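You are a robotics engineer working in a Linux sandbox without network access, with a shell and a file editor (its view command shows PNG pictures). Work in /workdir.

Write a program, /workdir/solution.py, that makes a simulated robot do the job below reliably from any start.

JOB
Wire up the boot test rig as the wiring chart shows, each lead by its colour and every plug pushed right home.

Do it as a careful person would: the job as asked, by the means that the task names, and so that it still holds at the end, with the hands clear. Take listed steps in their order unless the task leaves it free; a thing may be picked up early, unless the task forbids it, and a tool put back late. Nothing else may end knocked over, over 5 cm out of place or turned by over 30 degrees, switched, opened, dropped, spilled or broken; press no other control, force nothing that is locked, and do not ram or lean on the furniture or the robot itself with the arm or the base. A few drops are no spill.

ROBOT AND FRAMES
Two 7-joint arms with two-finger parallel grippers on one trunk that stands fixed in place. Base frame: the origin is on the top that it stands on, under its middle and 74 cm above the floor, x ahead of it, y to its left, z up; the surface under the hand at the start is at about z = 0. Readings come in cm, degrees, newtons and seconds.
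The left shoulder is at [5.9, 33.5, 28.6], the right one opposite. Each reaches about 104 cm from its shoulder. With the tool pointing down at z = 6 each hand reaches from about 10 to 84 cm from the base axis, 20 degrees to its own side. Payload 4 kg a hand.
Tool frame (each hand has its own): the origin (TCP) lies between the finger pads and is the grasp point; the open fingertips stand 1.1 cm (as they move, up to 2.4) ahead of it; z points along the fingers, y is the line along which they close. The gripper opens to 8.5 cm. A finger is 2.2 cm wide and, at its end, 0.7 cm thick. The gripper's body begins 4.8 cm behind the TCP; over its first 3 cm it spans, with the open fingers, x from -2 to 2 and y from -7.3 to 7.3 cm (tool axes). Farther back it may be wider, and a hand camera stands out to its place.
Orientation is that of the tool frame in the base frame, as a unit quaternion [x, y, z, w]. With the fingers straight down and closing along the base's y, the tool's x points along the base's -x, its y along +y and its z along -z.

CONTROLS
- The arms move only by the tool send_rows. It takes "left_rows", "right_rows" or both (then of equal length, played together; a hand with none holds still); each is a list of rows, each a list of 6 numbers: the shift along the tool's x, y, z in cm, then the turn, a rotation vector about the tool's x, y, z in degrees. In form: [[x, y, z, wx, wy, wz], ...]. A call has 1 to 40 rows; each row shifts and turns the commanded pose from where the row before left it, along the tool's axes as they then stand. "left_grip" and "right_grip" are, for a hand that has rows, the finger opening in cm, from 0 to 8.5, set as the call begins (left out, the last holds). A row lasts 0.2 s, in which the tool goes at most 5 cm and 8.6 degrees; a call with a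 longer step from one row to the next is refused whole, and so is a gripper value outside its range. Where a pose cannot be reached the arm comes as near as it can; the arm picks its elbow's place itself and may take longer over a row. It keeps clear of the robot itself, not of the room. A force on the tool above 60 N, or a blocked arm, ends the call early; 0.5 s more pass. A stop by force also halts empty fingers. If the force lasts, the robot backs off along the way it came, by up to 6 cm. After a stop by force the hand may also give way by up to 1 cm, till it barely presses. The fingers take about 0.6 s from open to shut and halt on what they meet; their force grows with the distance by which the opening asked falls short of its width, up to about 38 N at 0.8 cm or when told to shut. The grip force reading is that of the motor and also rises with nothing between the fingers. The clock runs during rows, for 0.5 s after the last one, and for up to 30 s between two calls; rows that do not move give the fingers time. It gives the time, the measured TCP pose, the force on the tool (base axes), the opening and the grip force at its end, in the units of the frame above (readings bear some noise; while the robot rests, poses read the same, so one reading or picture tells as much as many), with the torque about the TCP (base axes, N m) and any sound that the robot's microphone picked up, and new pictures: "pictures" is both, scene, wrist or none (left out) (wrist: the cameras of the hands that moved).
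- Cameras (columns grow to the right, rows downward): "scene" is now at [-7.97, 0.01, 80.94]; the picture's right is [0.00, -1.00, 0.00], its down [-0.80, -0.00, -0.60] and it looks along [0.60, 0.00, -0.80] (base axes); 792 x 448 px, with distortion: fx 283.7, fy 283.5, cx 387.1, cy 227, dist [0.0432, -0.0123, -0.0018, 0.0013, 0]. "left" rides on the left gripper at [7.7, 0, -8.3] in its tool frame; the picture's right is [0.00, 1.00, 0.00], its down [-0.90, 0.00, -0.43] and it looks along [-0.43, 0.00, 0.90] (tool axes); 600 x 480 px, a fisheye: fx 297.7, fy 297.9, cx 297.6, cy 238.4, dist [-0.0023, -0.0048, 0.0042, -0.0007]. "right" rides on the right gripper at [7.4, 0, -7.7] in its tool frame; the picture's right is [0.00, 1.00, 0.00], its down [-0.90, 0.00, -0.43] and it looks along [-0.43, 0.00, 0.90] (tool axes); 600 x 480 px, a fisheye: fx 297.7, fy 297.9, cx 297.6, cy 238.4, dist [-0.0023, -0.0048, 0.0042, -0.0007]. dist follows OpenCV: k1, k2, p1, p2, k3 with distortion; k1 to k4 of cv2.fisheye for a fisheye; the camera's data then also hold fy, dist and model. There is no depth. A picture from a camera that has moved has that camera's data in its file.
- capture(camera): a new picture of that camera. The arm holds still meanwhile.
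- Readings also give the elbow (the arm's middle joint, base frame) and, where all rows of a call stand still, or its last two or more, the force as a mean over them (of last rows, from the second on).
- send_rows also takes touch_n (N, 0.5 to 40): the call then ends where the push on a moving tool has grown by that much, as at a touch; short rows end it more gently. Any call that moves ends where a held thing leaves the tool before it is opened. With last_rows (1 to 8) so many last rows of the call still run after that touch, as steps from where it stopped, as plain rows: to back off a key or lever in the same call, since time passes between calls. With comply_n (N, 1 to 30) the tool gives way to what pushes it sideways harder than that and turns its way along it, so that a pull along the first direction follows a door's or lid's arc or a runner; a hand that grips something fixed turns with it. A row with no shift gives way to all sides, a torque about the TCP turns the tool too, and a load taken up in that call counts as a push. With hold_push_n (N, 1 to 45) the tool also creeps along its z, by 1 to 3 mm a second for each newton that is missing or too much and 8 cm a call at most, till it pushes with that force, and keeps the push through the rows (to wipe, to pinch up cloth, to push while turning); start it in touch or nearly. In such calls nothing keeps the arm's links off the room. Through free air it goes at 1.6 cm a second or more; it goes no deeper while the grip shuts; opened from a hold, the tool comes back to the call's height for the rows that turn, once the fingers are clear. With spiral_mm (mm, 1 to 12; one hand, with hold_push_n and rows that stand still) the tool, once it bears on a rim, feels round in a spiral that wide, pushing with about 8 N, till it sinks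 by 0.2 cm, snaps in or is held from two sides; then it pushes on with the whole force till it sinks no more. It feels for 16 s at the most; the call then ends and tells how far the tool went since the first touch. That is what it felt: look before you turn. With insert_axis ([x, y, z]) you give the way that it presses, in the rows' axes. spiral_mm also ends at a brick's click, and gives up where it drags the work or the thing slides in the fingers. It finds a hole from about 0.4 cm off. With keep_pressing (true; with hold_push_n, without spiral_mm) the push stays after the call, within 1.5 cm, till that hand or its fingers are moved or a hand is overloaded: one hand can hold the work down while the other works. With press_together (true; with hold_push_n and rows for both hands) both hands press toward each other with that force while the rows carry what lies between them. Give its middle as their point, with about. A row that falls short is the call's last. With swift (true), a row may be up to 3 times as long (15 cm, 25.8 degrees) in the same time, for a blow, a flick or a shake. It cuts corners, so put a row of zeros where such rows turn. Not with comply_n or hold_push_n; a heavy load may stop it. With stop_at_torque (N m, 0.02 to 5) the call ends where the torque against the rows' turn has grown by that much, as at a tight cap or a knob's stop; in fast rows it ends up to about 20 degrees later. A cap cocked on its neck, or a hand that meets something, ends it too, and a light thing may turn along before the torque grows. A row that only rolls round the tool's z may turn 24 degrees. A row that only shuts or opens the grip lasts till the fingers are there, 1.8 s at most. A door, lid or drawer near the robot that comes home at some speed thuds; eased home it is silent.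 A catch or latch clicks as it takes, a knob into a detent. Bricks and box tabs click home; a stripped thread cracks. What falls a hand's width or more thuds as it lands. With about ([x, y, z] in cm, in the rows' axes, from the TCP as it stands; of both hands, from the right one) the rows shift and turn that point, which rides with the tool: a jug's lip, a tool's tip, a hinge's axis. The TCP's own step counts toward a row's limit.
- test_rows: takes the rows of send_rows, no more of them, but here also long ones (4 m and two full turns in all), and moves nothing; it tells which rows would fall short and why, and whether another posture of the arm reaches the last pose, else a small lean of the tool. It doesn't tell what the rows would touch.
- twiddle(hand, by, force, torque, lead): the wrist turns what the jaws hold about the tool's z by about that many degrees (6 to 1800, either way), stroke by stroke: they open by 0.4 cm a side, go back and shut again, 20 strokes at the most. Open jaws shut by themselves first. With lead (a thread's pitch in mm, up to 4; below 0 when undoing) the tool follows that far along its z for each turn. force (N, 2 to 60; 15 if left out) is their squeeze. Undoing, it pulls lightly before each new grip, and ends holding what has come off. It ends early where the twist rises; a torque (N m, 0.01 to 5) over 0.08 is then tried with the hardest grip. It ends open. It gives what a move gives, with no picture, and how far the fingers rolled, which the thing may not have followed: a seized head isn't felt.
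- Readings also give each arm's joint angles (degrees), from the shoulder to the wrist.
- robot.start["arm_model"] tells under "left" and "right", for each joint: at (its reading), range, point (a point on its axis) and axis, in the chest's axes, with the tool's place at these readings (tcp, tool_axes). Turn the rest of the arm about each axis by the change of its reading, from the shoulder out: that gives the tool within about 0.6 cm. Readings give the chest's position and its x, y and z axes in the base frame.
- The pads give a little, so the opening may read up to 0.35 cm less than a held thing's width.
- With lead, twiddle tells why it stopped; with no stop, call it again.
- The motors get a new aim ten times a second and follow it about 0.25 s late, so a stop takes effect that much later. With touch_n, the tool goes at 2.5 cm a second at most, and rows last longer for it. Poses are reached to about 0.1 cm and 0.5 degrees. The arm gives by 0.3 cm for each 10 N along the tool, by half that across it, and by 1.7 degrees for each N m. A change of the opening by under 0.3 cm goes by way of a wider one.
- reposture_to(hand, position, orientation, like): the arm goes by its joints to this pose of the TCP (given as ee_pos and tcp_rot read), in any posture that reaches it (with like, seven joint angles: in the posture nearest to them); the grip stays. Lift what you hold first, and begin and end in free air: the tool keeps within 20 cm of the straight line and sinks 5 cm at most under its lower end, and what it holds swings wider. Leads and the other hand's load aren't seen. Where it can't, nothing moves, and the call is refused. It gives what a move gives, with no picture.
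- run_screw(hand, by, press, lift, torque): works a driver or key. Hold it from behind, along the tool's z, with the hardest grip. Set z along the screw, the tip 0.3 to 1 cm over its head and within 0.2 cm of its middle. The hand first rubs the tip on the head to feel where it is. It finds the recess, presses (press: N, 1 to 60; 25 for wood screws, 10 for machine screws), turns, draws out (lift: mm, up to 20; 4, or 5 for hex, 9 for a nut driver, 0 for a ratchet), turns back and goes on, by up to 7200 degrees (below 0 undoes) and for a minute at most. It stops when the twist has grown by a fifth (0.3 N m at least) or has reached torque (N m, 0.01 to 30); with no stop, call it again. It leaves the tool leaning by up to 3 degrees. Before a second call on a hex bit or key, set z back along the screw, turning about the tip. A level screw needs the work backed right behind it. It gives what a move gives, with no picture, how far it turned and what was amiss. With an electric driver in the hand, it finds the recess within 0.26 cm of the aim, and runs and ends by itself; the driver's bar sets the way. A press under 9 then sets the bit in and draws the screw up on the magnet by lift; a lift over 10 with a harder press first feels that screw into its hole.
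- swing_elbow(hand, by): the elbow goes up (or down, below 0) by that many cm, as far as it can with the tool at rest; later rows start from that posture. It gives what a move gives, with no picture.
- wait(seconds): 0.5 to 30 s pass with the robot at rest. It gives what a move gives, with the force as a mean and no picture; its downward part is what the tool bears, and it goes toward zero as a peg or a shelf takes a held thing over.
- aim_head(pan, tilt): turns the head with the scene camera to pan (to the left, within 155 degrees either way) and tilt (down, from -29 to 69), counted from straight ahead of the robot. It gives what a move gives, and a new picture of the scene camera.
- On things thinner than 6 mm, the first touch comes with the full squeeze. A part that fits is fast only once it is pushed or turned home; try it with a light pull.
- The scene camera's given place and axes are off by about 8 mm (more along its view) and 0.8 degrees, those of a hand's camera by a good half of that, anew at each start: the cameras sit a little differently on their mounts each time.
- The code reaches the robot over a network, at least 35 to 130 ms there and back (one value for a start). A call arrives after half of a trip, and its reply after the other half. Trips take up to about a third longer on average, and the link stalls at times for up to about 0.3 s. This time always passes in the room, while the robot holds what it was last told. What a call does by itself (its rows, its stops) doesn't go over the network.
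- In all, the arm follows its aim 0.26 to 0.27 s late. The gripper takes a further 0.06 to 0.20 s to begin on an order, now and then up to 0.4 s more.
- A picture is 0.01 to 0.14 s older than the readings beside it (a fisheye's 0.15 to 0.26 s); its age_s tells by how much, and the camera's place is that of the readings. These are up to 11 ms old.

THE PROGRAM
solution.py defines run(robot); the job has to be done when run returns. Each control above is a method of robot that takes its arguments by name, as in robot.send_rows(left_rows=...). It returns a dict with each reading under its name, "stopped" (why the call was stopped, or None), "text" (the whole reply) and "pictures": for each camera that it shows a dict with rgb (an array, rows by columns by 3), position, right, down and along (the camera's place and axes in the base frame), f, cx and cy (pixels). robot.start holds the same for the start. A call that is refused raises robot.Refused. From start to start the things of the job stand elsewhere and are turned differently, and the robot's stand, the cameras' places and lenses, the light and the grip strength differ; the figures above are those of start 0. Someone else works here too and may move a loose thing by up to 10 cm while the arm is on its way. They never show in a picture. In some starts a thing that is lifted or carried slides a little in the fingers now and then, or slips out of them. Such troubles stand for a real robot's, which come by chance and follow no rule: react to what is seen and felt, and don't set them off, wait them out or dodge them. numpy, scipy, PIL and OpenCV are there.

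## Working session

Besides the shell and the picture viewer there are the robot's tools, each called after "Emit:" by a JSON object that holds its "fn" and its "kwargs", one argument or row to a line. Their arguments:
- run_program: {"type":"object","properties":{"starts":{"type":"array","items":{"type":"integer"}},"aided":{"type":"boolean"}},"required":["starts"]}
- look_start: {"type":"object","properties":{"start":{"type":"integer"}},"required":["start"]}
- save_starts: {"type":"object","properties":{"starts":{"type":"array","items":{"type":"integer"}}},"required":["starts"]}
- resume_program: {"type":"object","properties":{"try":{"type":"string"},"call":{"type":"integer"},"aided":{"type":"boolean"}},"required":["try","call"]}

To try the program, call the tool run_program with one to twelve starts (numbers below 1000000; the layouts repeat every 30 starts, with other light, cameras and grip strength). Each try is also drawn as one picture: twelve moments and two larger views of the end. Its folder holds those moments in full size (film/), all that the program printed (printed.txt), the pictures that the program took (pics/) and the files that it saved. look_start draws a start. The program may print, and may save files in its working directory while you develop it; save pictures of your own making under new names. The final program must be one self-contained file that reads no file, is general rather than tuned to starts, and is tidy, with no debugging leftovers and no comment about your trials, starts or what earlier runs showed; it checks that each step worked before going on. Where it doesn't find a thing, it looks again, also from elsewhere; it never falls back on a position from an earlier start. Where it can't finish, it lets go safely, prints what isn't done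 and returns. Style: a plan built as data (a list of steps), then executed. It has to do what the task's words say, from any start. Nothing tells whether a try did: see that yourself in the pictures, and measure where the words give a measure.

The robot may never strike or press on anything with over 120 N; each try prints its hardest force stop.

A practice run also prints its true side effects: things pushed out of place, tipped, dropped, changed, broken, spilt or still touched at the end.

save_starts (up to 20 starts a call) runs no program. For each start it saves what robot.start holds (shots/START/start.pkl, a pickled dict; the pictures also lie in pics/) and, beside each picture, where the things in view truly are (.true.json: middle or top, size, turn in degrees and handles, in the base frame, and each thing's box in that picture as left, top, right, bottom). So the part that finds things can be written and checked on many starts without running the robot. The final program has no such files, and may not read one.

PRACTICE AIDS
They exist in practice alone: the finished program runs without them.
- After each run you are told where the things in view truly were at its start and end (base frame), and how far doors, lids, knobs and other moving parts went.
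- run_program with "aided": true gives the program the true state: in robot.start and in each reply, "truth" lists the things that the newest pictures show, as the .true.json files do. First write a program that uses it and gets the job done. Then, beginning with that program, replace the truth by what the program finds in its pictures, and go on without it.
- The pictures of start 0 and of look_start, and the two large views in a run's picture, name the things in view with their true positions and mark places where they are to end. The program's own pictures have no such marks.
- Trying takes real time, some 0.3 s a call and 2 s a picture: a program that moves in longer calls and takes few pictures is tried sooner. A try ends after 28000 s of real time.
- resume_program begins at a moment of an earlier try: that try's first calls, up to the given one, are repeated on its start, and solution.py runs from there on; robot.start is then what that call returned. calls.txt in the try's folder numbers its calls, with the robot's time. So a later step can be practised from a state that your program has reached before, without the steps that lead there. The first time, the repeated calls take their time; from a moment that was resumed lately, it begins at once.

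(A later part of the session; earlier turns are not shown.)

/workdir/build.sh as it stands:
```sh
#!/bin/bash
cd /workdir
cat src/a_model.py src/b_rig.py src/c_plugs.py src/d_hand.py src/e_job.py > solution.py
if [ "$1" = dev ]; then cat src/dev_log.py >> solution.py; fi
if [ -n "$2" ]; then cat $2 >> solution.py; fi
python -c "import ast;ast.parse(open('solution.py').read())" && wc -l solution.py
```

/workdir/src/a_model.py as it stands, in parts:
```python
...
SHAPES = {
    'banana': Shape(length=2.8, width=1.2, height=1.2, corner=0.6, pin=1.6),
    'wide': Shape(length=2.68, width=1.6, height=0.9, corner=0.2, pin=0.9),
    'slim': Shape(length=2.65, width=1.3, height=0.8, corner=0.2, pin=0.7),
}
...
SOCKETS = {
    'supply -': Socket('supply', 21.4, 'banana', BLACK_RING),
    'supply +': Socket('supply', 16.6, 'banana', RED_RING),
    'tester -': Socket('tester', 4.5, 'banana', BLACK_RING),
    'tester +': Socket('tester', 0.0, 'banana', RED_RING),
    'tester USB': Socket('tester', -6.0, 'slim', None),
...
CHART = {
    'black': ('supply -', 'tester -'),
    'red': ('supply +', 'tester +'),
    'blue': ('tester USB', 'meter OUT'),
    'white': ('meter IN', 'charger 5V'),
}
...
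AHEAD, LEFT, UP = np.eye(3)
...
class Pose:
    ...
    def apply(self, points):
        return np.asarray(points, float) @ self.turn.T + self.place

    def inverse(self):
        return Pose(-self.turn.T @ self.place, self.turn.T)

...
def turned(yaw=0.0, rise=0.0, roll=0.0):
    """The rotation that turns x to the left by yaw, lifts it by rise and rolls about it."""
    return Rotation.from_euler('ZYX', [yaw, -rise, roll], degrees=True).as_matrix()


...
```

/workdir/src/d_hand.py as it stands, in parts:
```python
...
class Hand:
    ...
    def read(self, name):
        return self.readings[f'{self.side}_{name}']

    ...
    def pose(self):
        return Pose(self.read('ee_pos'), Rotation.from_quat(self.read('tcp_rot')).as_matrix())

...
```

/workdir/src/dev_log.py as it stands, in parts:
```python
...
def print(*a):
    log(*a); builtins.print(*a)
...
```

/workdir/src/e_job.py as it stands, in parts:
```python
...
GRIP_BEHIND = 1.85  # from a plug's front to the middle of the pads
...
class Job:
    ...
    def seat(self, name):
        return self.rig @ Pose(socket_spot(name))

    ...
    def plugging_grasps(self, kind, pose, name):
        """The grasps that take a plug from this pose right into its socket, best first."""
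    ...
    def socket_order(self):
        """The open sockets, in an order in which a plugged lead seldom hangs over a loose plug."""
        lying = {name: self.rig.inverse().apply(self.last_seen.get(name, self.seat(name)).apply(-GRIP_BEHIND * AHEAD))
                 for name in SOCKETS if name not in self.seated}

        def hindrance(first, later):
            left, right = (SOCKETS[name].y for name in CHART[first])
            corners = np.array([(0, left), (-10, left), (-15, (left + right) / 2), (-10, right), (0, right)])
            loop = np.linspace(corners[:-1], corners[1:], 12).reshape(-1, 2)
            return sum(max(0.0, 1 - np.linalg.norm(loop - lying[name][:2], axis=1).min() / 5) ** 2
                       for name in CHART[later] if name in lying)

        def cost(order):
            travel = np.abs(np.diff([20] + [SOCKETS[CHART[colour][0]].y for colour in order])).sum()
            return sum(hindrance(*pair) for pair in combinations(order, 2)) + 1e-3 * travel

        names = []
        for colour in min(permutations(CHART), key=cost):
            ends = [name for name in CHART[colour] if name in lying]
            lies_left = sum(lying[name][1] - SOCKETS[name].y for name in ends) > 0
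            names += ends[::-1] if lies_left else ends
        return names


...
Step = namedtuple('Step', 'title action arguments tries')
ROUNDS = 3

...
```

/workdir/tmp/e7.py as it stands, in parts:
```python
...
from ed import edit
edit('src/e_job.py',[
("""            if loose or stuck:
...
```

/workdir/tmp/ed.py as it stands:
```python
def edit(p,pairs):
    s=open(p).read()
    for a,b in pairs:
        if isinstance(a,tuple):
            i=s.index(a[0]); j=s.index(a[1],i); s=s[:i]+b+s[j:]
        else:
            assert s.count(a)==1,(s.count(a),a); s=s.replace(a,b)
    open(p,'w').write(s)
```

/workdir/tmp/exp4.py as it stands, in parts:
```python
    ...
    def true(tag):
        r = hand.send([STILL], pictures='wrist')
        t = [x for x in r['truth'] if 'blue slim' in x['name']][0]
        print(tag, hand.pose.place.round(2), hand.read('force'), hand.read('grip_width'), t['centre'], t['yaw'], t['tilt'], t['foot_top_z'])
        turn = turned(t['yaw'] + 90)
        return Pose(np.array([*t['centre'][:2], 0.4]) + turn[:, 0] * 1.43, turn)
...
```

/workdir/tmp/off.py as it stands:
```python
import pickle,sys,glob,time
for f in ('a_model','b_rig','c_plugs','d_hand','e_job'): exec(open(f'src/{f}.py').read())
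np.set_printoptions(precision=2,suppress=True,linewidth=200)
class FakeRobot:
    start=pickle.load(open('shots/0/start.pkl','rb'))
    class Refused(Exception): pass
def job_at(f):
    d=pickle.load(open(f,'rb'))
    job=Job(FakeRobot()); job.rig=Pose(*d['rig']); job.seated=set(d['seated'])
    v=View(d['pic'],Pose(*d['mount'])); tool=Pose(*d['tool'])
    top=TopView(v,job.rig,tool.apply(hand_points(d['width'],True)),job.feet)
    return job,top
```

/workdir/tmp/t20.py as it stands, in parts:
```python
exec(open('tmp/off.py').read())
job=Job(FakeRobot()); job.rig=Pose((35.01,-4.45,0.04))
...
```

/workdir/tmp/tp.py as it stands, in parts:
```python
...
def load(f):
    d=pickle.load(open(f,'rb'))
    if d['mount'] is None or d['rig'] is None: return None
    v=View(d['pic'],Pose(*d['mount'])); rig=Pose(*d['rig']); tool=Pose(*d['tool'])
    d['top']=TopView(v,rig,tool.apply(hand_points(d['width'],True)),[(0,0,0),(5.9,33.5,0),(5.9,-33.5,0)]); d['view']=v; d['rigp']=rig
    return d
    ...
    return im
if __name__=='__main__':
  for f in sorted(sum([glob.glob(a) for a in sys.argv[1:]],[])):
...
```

```bash
cd /workdir; ls shots/26 shots/26/pics; python - <<'E'
import json,glob
for f in sorted(glob.glob('shots/26/pics/*.true.json')):
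    d=json.load(open(f)); print(f, type(d))
    for t in (d if isinstance(d,list) else d.get('things',d)): print('  ',str(t)[:230])
E
for d in runs/025* runs/027*; do echo "$d $(( ${d##*start} % 30 )): $(grep -v 'All eight' $d/printed.txt | sed 's/Plug //; s/ into /:/' | cut -c1-60 | tr '\n' ';' | cut -c1-400)"; done
```

```text
shots/26:
pics
start.pkl

shots/26/pics:
000_left.json
000_left.png
000_left.true.json
000_right.json
000_right.png
000_right.true.json
000_scene.json
000_scene.png
000_scene.true.json
shots/26/pics/000_left.true.json <class 'dict'>
   {'name': 'black lead', 'centre': [16.5, 24.1, 0.2], 'corners': [[25.4, 24.4, 0.6], [14.1, 29.4, 0.2], [10.7, 23.6, 0.2], [21.2, 16.4, 0.6]], 'top_z': 0.6, 'box': [374, -44, 478, 53]}
   {'name': 'black banana plug', 'centre': [27.6, 23.2, 0.6], 'size': [1.2, 1.2, 5.2], 'yaw': -118.0, 'tilt': 90, 'foot_top_z': [0.0, 1.2], 'box': [414, 38, 441, 71]}
   {'name': 'black banana plug', 'centre': [23.3, 15.3, 0.6], 'size': [1.2, 1.2, 5.2], 'yaw': -118.0, 'tilt': 90, 'foot_top_z': [0.0, 1.2], 'box': [367, 7, 393, 38]}
   {'name': 'red lead', 'centre': [17.3, 4.8, 0.2], 'corners': [[25.6, 8.1, 0.6], [13.7, 9.1, 0.2], [11.8, 2.2, 0.2], [24.3, -0.8, 0.6]], 'top_z': 0.6, 'box': [272, -46, 350, 33]}
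   {'name': 'red banana plug', 'centre': [28.0, 7.8, 0.6], 'size': [1.2, 1.2, 5.2], 'yaw': -98.0, 'tilt': 90, 'foot_top_z': [0.0, 1.2], 'box': [325, 30, 338, 63]}
   {'name': 'red banana plug', 'centre': [26.7, -1.1, 0.6], 'size': [1.2, 1.2, 5.2], 'yaw': -98.0, 'tilt': 90, 'foot_top_z': [0.0, 1.2], 'box': [265, 23, 277, 55]}
   {'name': 'blue lead', 'centre': [19.2, -12.2, 0.2], 'corners': [[28.2, -12.1, 0.4], [16.6, -6.9, 0.2], [13.7, -12.9, 0.2], [23.8, -19.9, 0.5]], 'top_z': 0.5, 'box': [148, -31, 240, 63]}
   {'name': 'blue slim usb plug', 'centre': [29.9, -13.1, 0.4], 'size': [1.3, 0.8, 4.2], 'yaw': -120.0, 'tilt': 90, 'foot_top_z': [0.0, 0.8], 'box': [186, 53, 203, 79]}
   {'name': 'blue wide usb plug', 'centre': [25.5, -21.0, 0.5], 'size': [1.6, 0.9, 4.5], 'yaw': -120.0, 'tilt': 90, 'foot_top_z': [0.0, 0.9], 'box': [139, 35, 159, 63]}
   {'name': 'white lead', 'centre': [18.9, -34.7, 0.2], 'corners': [[27.8, -35.4, 0.5], [24.0, -27.3, 0.4], [13.2, -33.5, 0.2], [15.9, -39.7, 0.2]], 'top_z': 0.5, 'box': [45, -14, 139, 91]}
   {'name': 'white slim usb plug', 'centre': [25.7, -26.5, 0.4], 'size': [1.3, 0.8, 4.2], 'yaw': -65.0, 'tilt': 90, 'foot_top_z': [0.0, 0.8], 'box': [110, 42, 134, 71]}
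   {'name': 'white wide usb plug', 'centre': [29.7, -34.6, 0.5], 'size': [1.6, 0.9, 4.5], 'yaw': -65.0, 'tilt': 90, 'foot_top_z': [0.0, 0.9], 'box': [76, 73, 99, 103]}
shots/26/pics/000_right.true.json <class 'dict'>
   {'name': 'black lead', 'centre': [16.5, 24.1, 0.2], 'corners': [[25.4, 24.4, 0.6], [14.1, 29.4, 0.2], [10.7, 23.6, 0.2], [21.2, 16.4, 0.6]], 'top_z': 0.6, 'box': [528, 28, 605, 137]}
   {'name': 'black banana plug', 'centre': [27.6, 23.2, 0.6], 'size': [1.2, 1.2, 5.2], 'yaw': -118.0, 'tilt': 90, 'foot_top_z': [0.0, 1.2], 'box': [557, 119, 579, 151]}
   {'name': 'black banana plug', 'centre': [23.3, 15.3, 0.6], 'size': [1.2, 1.2, 5.2], 'yaw': -118.0, 'tilt': 90, 'foot_top_z': [0.0, 1.2], 'box': [532, 87, 558, 122]}
   {'name': 'red lead', 'centre': [17.3, 4.8, 0.2], 'corners': [[25.6, 8.1, 0.6], [13.7, 9.1, 0.2], [11.8, 2.2, 0.2], [24.3, -0.8, 0.6]], 'top_z': 0.6, 'box': [452, 6, 543, 115]}
   {'name': 'red banana plug', 'centre': [28.0, 7.8, 0.6], 'size': [1.2, 1.2, 5.2], 'yaw': -98.0, 'tilt': 90, 'foot_top_z': [0.0, 1.2], 'box': [503, 104, 524, 140]}
   {'name': 'red banana plug', 'centre': [26.7, -1.1, 0.6], 'size': [1.2, 1.2, 5.2], 'yaw': -98.0, 'tilt': 90, 'foot_top_z': [0.0, 1.2], 'box': [463, 87, 483, 124]}
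   {'name': 'blue lead', 'centre': [19.2, -12.2, 0.2], 'corners': [[28.2, -12.1, 0.4], [16.6, -6.9, 0.2], [13.7, -12.9, 0.2], [23.8, -19.9, 0.5]], 'top_z': 0.5, 'box': [348, 2, 457, 112]}
   {'name': 'blue slim usb plug', 'centre': [29.9, -13.1, 0.4], 'size': [1.3, 0.8, 4.2], 'yaw': -120.0, 'tilt': 90, 'foot_top_z': [0.0, 0.8], 'box': [388, 102, 412, 132]}
   {'name': 'blue wide usb plug', 'centre': [25.5, -21.0, 0.5], 'size': [1.6, 0.9, 4.5], 'yaw': -120.0, 'tilt': 90, 'foot_top_z': [0.0, 0.9], 'box': [334, 68, 358, 99]}
   {'name': 'white lead', 'centre': [18.9, -34.7, 0.2], 'corners': [[27.8, -35.4, 0.5], [24.0, -27.3, 0.4], [13.2, -33.5, 0.2], [15.9, -39.7, 0.2]], 'top_z': 0.5, 'box': [197, -2, 300, 102]}
   {'name': 'white slim usb plug', 'centre': [25.7, -26.5, 0.4], 'size': [1.3, 0.8, 4.2], 'yaw': -65.0, 'tilt': 90, 'foot_top_z': [0.0, 0.8], 'box': [298, 69, 316, 98]}
   {'name': 'white wide usb plug', 'centre': [29.7, -34.6, 0.5], 'size': [1.6, 0.9, 4.5], 'yaw': -65.0, 'tilt': 90, 'foot_top_z': [0.0, 0.9], 'box': [236, 98, 260, 130]}
shots/26/pics/000_scene.true.json <class 'dict'>
   {'name': 'black lead', 'centre': [16.5, 24.1, 0.2], 'corners': [[25.4, 24.4, 0.6], [14.1, 29.4, 0.2], [10.7, 23.6, 0.2], [21.2, 16.4, 0.6]], 'top_z': 0.6, 'box': [300, 250, 347, 298]}
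   {'name': 'black banana plug', 'centre': [27.6, 23.2, 0.6], 'size': [1.2, 1.2, 5.2], 'yaw': -118.0, 'tilt': 90, 'foot_top_z': [0.0, 1.2], 'box': [324, 238, 334, 251]}
   {'name': 'black banana plug', 'centre': [23.3, 15.3, 0.6], 'size': [1.2, 1.2, 5.2], 'yaw': -118.0, 'tilt': 90, 'foot_top_z': [0.0, 1.2], 'box': [346, 252, 357, 265]}
   {'name': 'red lead', 'centre': [17.3, 4.8, 0.2], 'corners': [[25.6, 8.1, 0.6], [13.7, 9.1, 0.2], [11.8, 2.2, 0.2], [24.3, -0.8, 0.6]], 'top_z': 0.6, 'box': [366, 253, 404, 301]}
   {'name': 'red banana plug', 'centre': [28.0, 7.8, 0.6], 'size': [1.2, 1.2, 5.2], 'yaw': -98.0, 'tilt': 90, 'foot_top_z': [0.0, 1.2], 'box': [374, 239, 380, 253]}
   {'name': 'red banana plug', 'centre': [26.7, -1.1, 0.6], 'size': [1.2, 1.2, 5.2], 'yaw': -98.0, 'tilt': 90, 'foot_top_z': [0.0, 1.2], 'box': [402, 245, 408, 260]}
   {'name': 'blue lead', 'centre': [19.2, -12.2, 0.2], 'corners': [[28.2, -12.1, 0.4], [16.6, -6.9, 0.2], [13.7, -12.9, 0.2], [23.8, -19.9, 0.5]], 'top_z': 0.5, 'box': [422, 250, 467, 298]}
   {'name': 'blue slim usb plug', 'centre': [29.9, -13.1, 0.4], 'size': [1.3, 0.8, 4.2], 'yaw': -120.0, 'tilt': 90, 'foot_top_z': [0.0, 0.8], 'box': [439, 241, 447, 251]}
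   {'name': 'blue wide usb plug', 'centre': [25.5, -21.0, 0.5], 'size': [1.6, 0.9, 4.5], 'yaw': -120.0, 'tilt': 90, 'foot_top_z': [0.0, 0.9], 'box': [465, 254, 474, 266]}
   {'name': 'white lead', 'centre': [18.9, -34.7, 0.2], 'corners': [[27.8, -35.4, 0.5], [24.0, -27.3, 0.4], [13.2, -33.5, 0.2], [15.9, -39.7, 0.2]], 'top_z': 0.5, 'box': [491, 257, 539, 306]}
   {'name': 'white slim usb plug', 'centre': [25.7, -26.5, 0.4], 'size': [1.3, 0.8, 4.2], 'yaw': -65.0, 'tilt': 90, 'foot_top_z': [0.0, 0.8], 'box': [483, 255, 492, 268]}
   {'name': 'white wide usb plug', 'centre': [29.7, -34.6, 0.5], 'size': [1.6, 0.9, 4.5], 'yaw': -65.0, 'tilt': 90, 'foot_top_z': [0.0, 0.9], 'box': [507, 245, 518, 258]}
runs/025_start100 10: red:supply +: its plug lay out of reach;black:tester -: its plug lay out of reach;black:supply -: its plug lay out of reach;black:supply -: the fingers couldn't get at its plug;blue:tester USB: its plug lay out of reach;blue:tester USB: the fingers couldn't get at its plug;Grip the plug for tester USB: the fingers didn't get a squar;Grip the plug for tester USB: the fingers didn't get a squar;blue
runs/025_start101 11: red:supply +: the fingers couldn't get at its plug;white:meter IN: its plug lay out of reach;
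runs/025_start102 12: 
runs/025_start103 13: 
runs/025_start104 14: blue:tester USB: the fingers couldn't get at its plug;red:supply +: the fingers couldn't get at its plug;red:tester +: its plug lay out of reach;
runs/025_start105 15: black:supply -: its plug lay out of reach;white:meter IN: its plug lay out of reach;white:charger 5V: its plug lay out of reach;
runs/025_start106 16: blue:tester USB: the fingers couldn't get at its plug;
runs/025_start107 17: 
runs/025_start108 18: red:supply +: the fingers couldn't get at its plug;white:meter IN: its plug lay out of reach;
runs/025_start109 19: black:supply -: its plug lay out of reach;
runs/025_start110 20: 
runs/025_start111 21: white:charger 5V: its plug lay out of reach;
runs/027_start112 22: red:tester +: its plug didn't snap in;
runs/027_start113 23: 
runs/027_start114 24: 
runs/027_start115 25: 
runs/027_start116 26: white:charger 5V: its plug lay out of reach;white:meter IN: its plug lay out of reach;white:meter IN: its plug lay out of reach;white:meter IN: its plug lay out of reach;Grip the plug for meter IN: the fingers didn't get a square ;white:meter IN: the left arm was stopped in row 2 (left hand;white:meter IN: the fingers couldn't get at its plug;white:charger 5V: its plug lay out of reach;white:meter
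runs/027_start117 27: white:charger 5V: its plug lay out of reach;
runs/027_start118 28: white:charger 5V: its plug lay out of reach;
runs/027_start119 29: 
runs/027_start120 0: 
runs/027_start121 1: white:meter IN: its plug lay out of reach;
runs/027_start122 2: black:supply -: its plug lay out of reach;white:charger 5V: its plug lay out of reach;white:meter IN: its plug lay out of reach;
runs/027_start123 3: white:meter IN: its plug lay out of reach;white:meter IN: its plug lay out of reach;white:charger 5V: its plug lay out of reach;
```

```bash
cd /workdir; cp -r src src_bak_v1; cat > tmp/t21.py <<'E'
exec(open('tmp/off.py').read())
import json,re,os
FRONT = {'banana': 1.0, 'wide': 1.33, 'slim': 1.43}
rigs={}
for f in sorted(glob.glob('runs/*/log.txt')):
    m=re.search(r'rig \[(.*?)\] (\S+)',open(f).read())
    if m: rigs[int(f.split('/')[1].split('start')[1])%30]=(np.array(m[1].split(),float),float(m[2]))
def layout(s):
    job=Job(FakeRobot()); job.rig=Pose(rigs[s][0],turned(rigs[s][1]))
    T={}
    for f in glob.glob(f'shots/{s}/pics/*.true.json'):
        for t in json.load(open(f))['things']:
            w=t['name'].split()
            if w[-1]=='plug':
                turn=turned(t['yaw']+90); T[(w[0],w[1],tuple(t['centre']))]=Pose(np.array(t['centre'])+turn[:,0]*FRONT[w[1]],turn)
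    for colour,names in CHART.items():
        mine=sorted([(k[1],p) for k,p in T.items() if k[0]==colour],key=lambda e:-e[1].place[1])
        for i,name in enumerate(names):
            c=[p for k,p in mine if k==SOCKETS[name].kind]
            if len(c)==2: job.last_seen[name]=c[i]
            elif c: job.last_seen[name]=c[0]
    return job
if __name__=='__main__':
  for s in range(30):
    if s not in rigs: print(s,'no rig'); continue
    job=layout(s); order=job.socket_order(); out=[]
    for name in order:
        if name not in job.last_seen: out.append(name+'?'); continue
        ok=bool(job.plugging_grasps(SOCKETS[name].kind,job.last_seen[name],name))
        seated,job.seated=job.seated,set()
        ok0=bool(job.plugging_grasps(SOCKETS[name].kind,job.last_seen[name],name)); job.seated=seated
        d=''
        if not ok:
            kind=SOCKETS[name].kind; pose=job.last_seen[name]; seat=job.seat(name)
            places=sorted([Pose((*seat.apply((x, y, 0))[:2], SHAPES[kind].height / 2), turned(pose.yaw*sh)) for x in range(-18, -3, 2) for y in range(-24, 25, 2) for sh in (0,1)],key=pose.distance)
            p=next((p for p in places if job.plugging_grasps(kind,p,name)),None)
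            d=f'[{(p.place-pose.place)[0]:.0f},{(p.place-pose.place)[1]:.0f}]' if p else '[none]'
        out.append(name.replace(' ','')+('' if ok else '*' if not ok0 else '!')+d)
        job.seated.add(name)
    print(s,job.rig.place[:2].round(),' '.join(out))
E
python tmp/t21.py | tee tmp/order_old.txt
```

```text
0 [45.  0.] charger5V meterIN meterOUT testerUSB supply+ tester+ tester- supply-
1 [45.  1.] supply+ tester+ tester- supply-*[1,-0] testerUSB meterOUT meterIN*[1,2] charger5V
2 [35. -5.] tester+ supply+ tester- supply-*[-0,-2] charger5V*[0,-7] meterIN*[2,1] meterOUT testerUSB
3 no rig
4 [45.  0.] meterOUT testerUSB meterIN charger5V supply+ tester+ tester- supply-
5 [45.  0.] supply+ tester+ tester- supply- meterOUT testerUSB meterIN charger5V
6 no rig
7 [40. -5.] supply+ tester+ tester- supply- meterOUT testerUSB charger5V meterIN*[1,2]
8 no rig
9 [40.  6.] supply- tester- supply+ tester+ testerUSB meterOUT meterIN charger5V
10 [35. 11.] supply+*[1,0] tester+ tester-![-1,2] supply-*[-2,-18] meterOUT testerUSB meterIN charger5V*[2,1]
11 [45. -5.] tester+ supply+ tester- supply- testerUSB meterOUT meterIN*[1,-1] charger5V*[0,0]
12 [45.  1.] tester+ supply+ tester- supply- testerUSB meterOUT meterIN charger5V
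13 [45.  5.] tester+ supply+ tester- supply- testerUSB meterOUT charger5V meterIN
14 [45.  6.] tester- supply- charger5V meterIN meterOUT testerUSB supply+ tester+
15 [ 40. -10.] supply+ tester+ tester-*[-5,0] supply- testerUSB meterOUT meterIN charger5V*[2,-2]
16 [45. -4.] meterOUT testerUSB charger5V meterIN supply+ tester+ tester- supply-
17 [35.  1.] tester- supply-*[2,-4] supply+ tester+ charger5V meterIN meterOUT testerUSB
18 [45.  1.] tester- supply- supply+ tester+ testerUSB meterOUT charger5V meterIN![-1,-1]
19 [40. -5.] charger5V meterIN meterOUT testerUSB tester+ supply+ tester- supply-
20 [45.  0.] tester+ supply+ tester- supply- testerUSB meterOUT charger5V meterIN
21 [45.  1.] tester+ supply+ tester- supply-*[2,0] testerUSB meterOUT charger5V*[2,3] meterIN
22 no rig
23 no rig
24 no rig
25 [45. -4.] supply+ tester+ tester- supply- testerUSB meterOUT meterIN charger5V
26 [35. -4.] supply+ tester+ tester- supply-*[1,0] testerUSB meterOUT charger5V*[0,-8] meterIN*[2,4]
27 [40.  0.] supply+ tester+ tester- supply-*[3,-3] meterOUT testerUSB meterIN charger5V*[6,-0]
28 no rig
29 no rig
```

```bash
cd /workdir; python - <<'E'
exec(open('tmp/ed.py').read())
edit('src/e_job.py',[
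('''        """The open sockets, in an order in which a plugged lead seldom hangs over a loose plug."""
        lying = {name: self.rig.inverse().apply(self.last_seen.get(name, self.seat(name)).apply(-GRIP_BEHIND * AHEAD))
                 for name in SOCKETS if name not in self.seated}
''','''        """The open sockets, in an order in which a plugged lead seldom hangs over a loose plug.

        A plug that has to be shifted before it can be plugged in needs more room than the others.
        """
        poses = {name: self.last_seen.get(name, self.seat(name)) for name in SOCKETS if name not in self.seated}
        lying = {name: self.rig.inverse().apply(pose.apply(-GRIP_BEHIND * AHEAD)) for name, pose in poses.items()}
        room = {name: 5 if self.plugging_grasps(SOCKETS[name].kind, pose, name) else 10 for name, pose in poses.items()}
'''),
('axis=1).min() / 5) ** 2','axis=1).min() / room[name]) ** 2')])
E
python tmp/t21.py > tmp/order_new.txt; diff tmp/order_old.txt tmp/order_new.txt
```

```text
8c8
< 7 [40. -5.] supply+ tester+ tester- supply- meterOUT testerUSB charger5V meterIN*[1,2]
---
> 7 [40. -5.] supply+ tester+ tester- supply- charger5V meterIN*[1,2] meterOUT testerUSB
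27c27
< 26 [35. -4.] supply+ tester+ tester- supply-*[1,0] testerUSB meterOUT charger5V*[0,-8] meterIN*[2,4]
---
> 26 [35. -4.] supply+ tester+ tester- supply-*[1,0] charger5V*[0,-8] meterIN*[2,4] testerUSB meterOUT
```

```bash
cd /workdir; sed -i 's/^ROUNDS = 3/ROUNDS = 5/' src/e_job.py; ./build.sh dev
```

```text
1257 solution.py
```

Emit:
{"fn": "run_program", "kwargs": {
  "starts": [116,86,56,26,37,32],
  "aided": true
}}

```text
start 116: the program ran to its end; ended at 477 s after 248 calls; force stops 0; side effects: none; picture: runs/029_start116/film.png
truly, at the start (base frame, cm): black lead middle [16.5, 24.1, 0.2]; black banana plug middle [27.6, 23.2, 0.6], turned -118.0 degrees; black banana plug middle [23.3, 15.3, 0.6], turned -118.0 degrees; red lead middle [17.3, 4.8, 0.2]; red banana plug middle [28.0, 7.8, 0.6], turned -98.0 degrees; red banana plug middle [26.7, -1.1, 0.6], turned -98.0 degrees; blue lead middle [19.2, -12.2, 0.2]; blue slim usb plug middle [29.9, -13.1, 0.4], turned -120.0 degrees; blue wide usb plug middle [25.5, -21.0, 0.5], turned -120.0 degrees; white lead middle [18.9, -34.7, 0.2]; white slim usb plug middle [25.7, -26.5, 0.4], turned -65.0 degrees; white wide usb plug middle [29.7, -34.6, 0.5], turned -65.0 degrees
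truly, at the end (base frame, cm): black lead middle [24.7, 8.3, 2.8]; black banana plug middle [34.0, 16.9, 5.0], turned -90.0 degrees; black banana plug middle [34.0, 0.0, 5.0], turned -90.0 degrees; red lead middle [24.7, 4.0, 2.6]; red banana plug middle [34.0, 12.1, 5.0], turned -90.0 degrees; red banana plug middle [34.0, -4.5, 5.0], turned -90.0 degrees; blue lead middle [24.2, -16.1, 3.2]; blue slim usb plug middle [33.5, -10.5, 5.0], turned -90.0 degrees; blue wide usb plug middle [33.6, -21.6, 5.1], turned -90.0 degrees; white lead middle [24.3, -32.7, 3.0]; white slim usb plug middle [33.5, -26.4, 5.1], turned -89.0 degrees; white wide usb plug middle [33.6, -38.5, 5.1], turned -91.0 degrees
Plug white into charger 5V: its plug lay out of reach
Plug white into meter IN: its plug lay out of reach
All eight plugs are home.

start 86: the program ran to its end; ended at 459 s after 252 calls; force stops 0; side effects: none; picture: runs/029_start86/film.png
truly, at the start (base frame, cm): black lead middle [16.5, 24.1, 0.2]; black banana plug middle [27.6, 23.2, 0.6], turned -118.0 degrees; black banana plug middle [23.3, 15.3, 0.6], turned -118.0 degrees; red lead middle [17.2, 4.8, 0.2]; red banana plug middle [28.0, 7.8, 0.6], turned -98.0 degrees; red banana plug middle [26.7, -1.1, 0.6], turned -98.0 degrees; blue lead middle [19.2, -12.2, 0.2]; blue slim usb plug middle [29.9, -13.1, 0.4], turned -120.0 degrees; blue wide usb plug middle [25.5, -20.9, 0.5], turned -120.0 degrees; white lead middle [18.9, -34.7, 0.2]; white slim usb plug middle [25.7, -26.5, 0.4], turned -65.0 degrees; white wide usb plug middle [29.7, -34.6, 0.5], turned -65.0 degrees
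truly, at the end (base frame, cm): black lead middle [24.7, 8.4, 2.8]; black banana plug middle [34.0, 16.9, 5.0], turned -90.0 degrees; black banana plug middle [34.0, 0.0, 5.0], turned -90.0 degrees; red lead middle [24.8, 3.9, 2.6]; red banana plug middle [34.0, 12.1, 5.0], turned -90.0 degrees; red banana plug middle [34.0, -4.5, 5.0], turned -90.0 degrees; blue lead middle [24.3, -16.1, 2.9]; blue slim usb plug middle [33.5, -10.5, 5.0], turned -90.0 degrees; blue wide usb plug middle [33.6, -21.6, 5.1], turned -90.0 degrees; white lead middle [24.3, -32.7, 3.1]; white slim usb plug middle [33.5, -26.4, 5.1], turned -90.0 degrees; white wide usb plug middle [33.6, -38.5, 5.1], turned -91.0 degrees
Plug white into charger 5V: its plug lay out of reach
Plug white into meter IN: its plug lay out of reach
All eight plugs are home.

start 56: the program ran to its end; ended at 446 s after 255 calls; force stops 0; side effects: none; picture: runs/029_start56/film.png
truly, at the start (base frame, cm): black lead middle [16.5, 24.1, 0.2]; black banana plug middle [27.6, 23.2, 0.6], turned -118.0 degrees; black banana plug middle [23.3, 15.3, 0.6], turned -118.0 degrees; red lead middle [17.3, 4.8, 0.2]; red banana plug middle [28.0, 7.8, 0.6], turned -98.0 degrees; red banana plug middle [26.7, -1.1, 0.6], turned -98.0 degrees; blue lead middle [19.2, -12.2, 0.2]; blue slim usb plug middle [29.9, -13.1, 0.4], turned -120.0 degrees; blue wide usb plug middle [25.5, -21.0, 0.5], turned -120.0 degrees; white lead middle [18.9, -34.7, 0.2]; white slim usb plug middle [25.7, -26.5, 0.4], turned -65.0 degrees; white wide usb plug middle [29.7, -34.6, 0.5], turned -65.0 degrees
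truly, at the end (base frame, cm): black lead middle [24.7, 8.3, 2.8]; black banana plug middle [34.0, 16.9, 5.0], turned -90.0 degrees; black banana plug middle [34.0, 0.0, 5.0], turned -90.0 degrees; red lead middle [24.7, 3.9, 2.7]; red banana plug middle [34.0, 12.1, 5.0], turned -90.0 degrees; red banana plug middle [34.0, -4.5, 5.0], turned -90.0 degrees; blue lead middle [24.2, -16.1, 3.0]; blue slim usb plug middle [33.5, -10.5, 5.0], turned -90.0 degrees; blue wide usb plug middle [33.6, -21.6, 5.1], turned -90.0 degrees; white lead middle [24.3, -32.7, 3.0]; white slim usb plug middle [33.5, -26.4, 5.1], turned -91.0 degrees; white wide usb plug middle [33.6, -38.5, 5.1], turned -90.0 degrees
Plug white into charger 5V: its plug lay out of reach
Plug white into meter IN: its plug lay out of reach
All eight plugs are home.

start 26: the program ran to its end; ended at 448 s after 249 calls; force stops 0; side effects: none; picture: runs/029_start26/film.png
truly, at the start (base frame, cm): black lead middle [16.5, 24.1, 0.2]; black banana plug middle [27.6, 23.2, 0.6], turned -118.0 degrees; black banana plug middle [23.3, 15.3, 0.6], turned -118.0 degrees; red lead middle [17.3, 4.8, 0.2]; red banana plug middle [28.0, 7.8, 0.6], turned -98.0 degrees; red banana plug middle [26.7, -1.1, 0.6], turned -98.0 degrees; blue lead middle [19.2, -12.2, 0.2]; blue slim usb plug middle [29.9, -13.1, 0.4], turned -120.0 degrees; blue wide usb plug middle [25.5, -21.0, 0.5], turned -120.0 degrees; white lead middle [18.9, -34.7, 0.2]; white slim usb plug middle [25.7, -26.5, 0.4], turned -65.0 degrees; white wide usb plug middle [29.7, -34.6, 0.5], turned -65.0 degrees
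truly, at the end (base frame, cm): black lead middle [24.7, 8.3, 2.8]; black banana plug middle [34.0, 16.9, 5.0], turned -90.0 degrees; black banana plug middle [34.0, 0.0, 5.0], turned -90.0 degrees; red lead middle [24.7, 3.9, 2.7]; red banana plug middle [34.0, 12.1, 5.0], turned -90.0 degrees; red banana plug middle [34.0, -4.5, 5.0], turned -90.0 degrees; blue lead middle [24.2, -16.0, 3.0]; blue slim usb plug middle [33.5, -10.5, 5.0], turned -90.0 degrees; blue wide usb plug middle [33.6, -21.6, 5.1], turned -90.0 degrees; white lead middle [24.3, -32.7, 3.0]; white slim usb plug middle [33.5, -26.4, 5.1], turned -90.0 degrees; white wide usb plug middle [33.6, -38.5, 5.0], turned -90.0 degrees
Plug white into charger 5V: its plug lay out of reach
Plug white into meter IN: its plug lay out of reach
All eight plugs are home.

start 37: the program ran to its end; ended at 464 s after 251 calls; force stops 0; side effects: none; picture: runs/029_start37/film.png
truly, at the start (base frame, cm): black lead middle [23.4, 20.9, 0.2]; black banana plug middle [34.3, 23.0, 0.6], turned -103.0 degrees; black banana plug middle [32.2, 14.2, 0.6], turned -103.0 degrees; red lead middle [23.4, -7.2, 0.2]; red banana plug middle [32.1, -0.4, 0.6], turned -76.0 degrees; red banana plug middle [34.4, -9.1, 0.6], turned -76.0 degrees; blue lead middle [14.1, -8.3, 0.3]; blue slim usb plug middle [24.1, -4.4, 0.5], turned -92.0 degrees; blue wide usb plug middle [23.6, -13.4, 0.5], turned -94.0 degrees; white lead middle [21.7, -36.2, 0.2]; white slim usb plug middle [27.5, -27.2, 0.4], turned -57.0 degrees; white wide usb plug middle [32.4, -34.7, 0.5], turned -57.0 degrees
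truly, at the end (base frame, cm): black lead middle [29.7, 8.4, 2.7]; black banana plug middle [39.0, 16.9, 5.0], turned -90.0 degrees; black banana plug middle [39.0, 0.0, 5.0], turned -90.0 degrees; red lead middle [29.7, 3.4, 2.5]; red banana plug middle [39.0, 12.1, 5.0], turned -89.0 degrees; red banana plug middle [39.0, -4.5, 5.0], turned -90.0 degrees; blue lead middle [29.7, -15.8, 2.9]; blue slim usb plug middle [38.5, -10.5, 5.1], turned -91.0 degrees; blue wide usb plug middle [38.6, -21.5, 5.0], turned -92.0 degrees; white lead middle [29.3, -32.6, 3.1]; white slim usb plug middle [38.5, -26.4, 5.1], turned -90.0 degrees; white wide usb plug middle [38.6, -38.5, 5.1], turned -90.0 degrees
Plug white into meter IN: its plug lay out of reach
Plug blue into tester USB: the fingers couldn't get at its plug
All eight plugs are home.

start 32: the program ran to its end; ended at 501 s after 268 calls; force stops 0; side effects: none; picture: runs/029_start32/film.png
truly, at the start (base frame, cm): black lead middle [19.5, 21.3, 0.2]; black banana plug middle [30.1, 24.9, 0.6], turned -95.0 degrees; black banana plug middle [29.2, 15.9, 0.6], turned -95.0 degrees; red lead middle [14.3, 7.1, 0.2]; red banana plug middle [25.1, 10.0, 0.6], turned -98.0 degrees; red banana plug middle [23.8, 1.1, 0.6], turned -98.0 degrees; blue lead middle [11.7, -11.0, 0.2]; blue slim usb plug middle [21.1, -6.0, 0.4], turned -87.0 degrees; blue wide usb plug middle [21.7, -15.0, 0.5], turned -87.0 degrees; white lead middle [19.0, -32.3, 0.2]; white slim usb plug middle [27.4, -25.6, 0.4], turned -76.0 degrees; white wide usb plug middle [29.6, -34.3, 0.5], turned -76.0 degrees
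truly, at the end (base frame, cm): black lead middle [24.7, 8.4, 2.8]; black banana plug middle [34.0, 16.9, 5.0], turned -90.0 degrees; black banana plug middle [34.0, 0.0, 5.0], turned -90.0 degrees; red lead middle [24.7, 3.7, 2.7]; red banana plug middle [34.0, 12.1, 5.0], turned -90.0 degrees; red banana plug middle [34.0, -4.5, 5.0], turned -90.0 degrees; blue lead middle [24.2, -16.1, 3.1]; blue slim usb plug middle [33.5, -10.5, 5.1], turned -90.0 degrees; blue wide usb plug middle [33.6, -21.6, 5.1], turned -90.0 degrees; white lead middle [24.3, -32.5, 3.0]; white slim usb plug middle [33.5, -26.4, 5.1], turned -90.0 degrees; white wide usb plug middle [33.6, -38.5, 5.1], turned -90.0 degrees
Plug black into supply -: its plug lay out of reach
Plug white into charger 5V: its plug lay out of reach
Plug white into meter IN: its plug lay out of reach
All eight plugs are home.
```

```bash
cd /workdir; ./build.sh; cp solution.py tmp/final_v2.py; md5sum solution.py; diff tmp/final_v1.py solution.py; awk 'length>120' solution.py | wc -l
```

```text
1183 solution.py
6d065d646e386cc11ec71431e5904d97  solution.py
1122,1124c1122,1128
<         """The open sockets, in an order in which a plugged lead seldom hangs over a loose plug."""
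<         lying = {name: self.rig.inverse().apply(self.last_seen.get(name, self.seat(name)).apply(-GRIP_BEHIND * AHEAD))
<                  for name in SOCKETS if name not in self.seated}
---
>         """The open sockets, in an order in which a plugged lead seldom hangs over a loose plug.
> 
>         A plug that has to be shifted before it can be plugged in needs more room than the others.
>         """
>         poses = {name: self.last_seen.get(name, self.seat(name)) for name in SOCKETS if name not in self.seated}
>         lying = {name: self.rig.inverse().apply(pose.apply(-GRIP_BEHIND * AHEAD)) for name, pose in poses.items()}
>         room = {name: 5 if self.plugging_grasps(SOCKETS[name].kind, pose, name) else 10 for name, pose in poses.items()}
1130c1134
<             return sum(max(0.0, 1 - np.linalg.norm(loop - lying[name][:2], axis=1).min() / 5) ** 2
---
>             return sum(max(0.0, 1 - np.linalg.norm(loop - lying[name][:2], axis=1).min() / room[name]) ** 2
1149c1153
< ROUNDS = 3
---
> ROUNDS = 5
0
```

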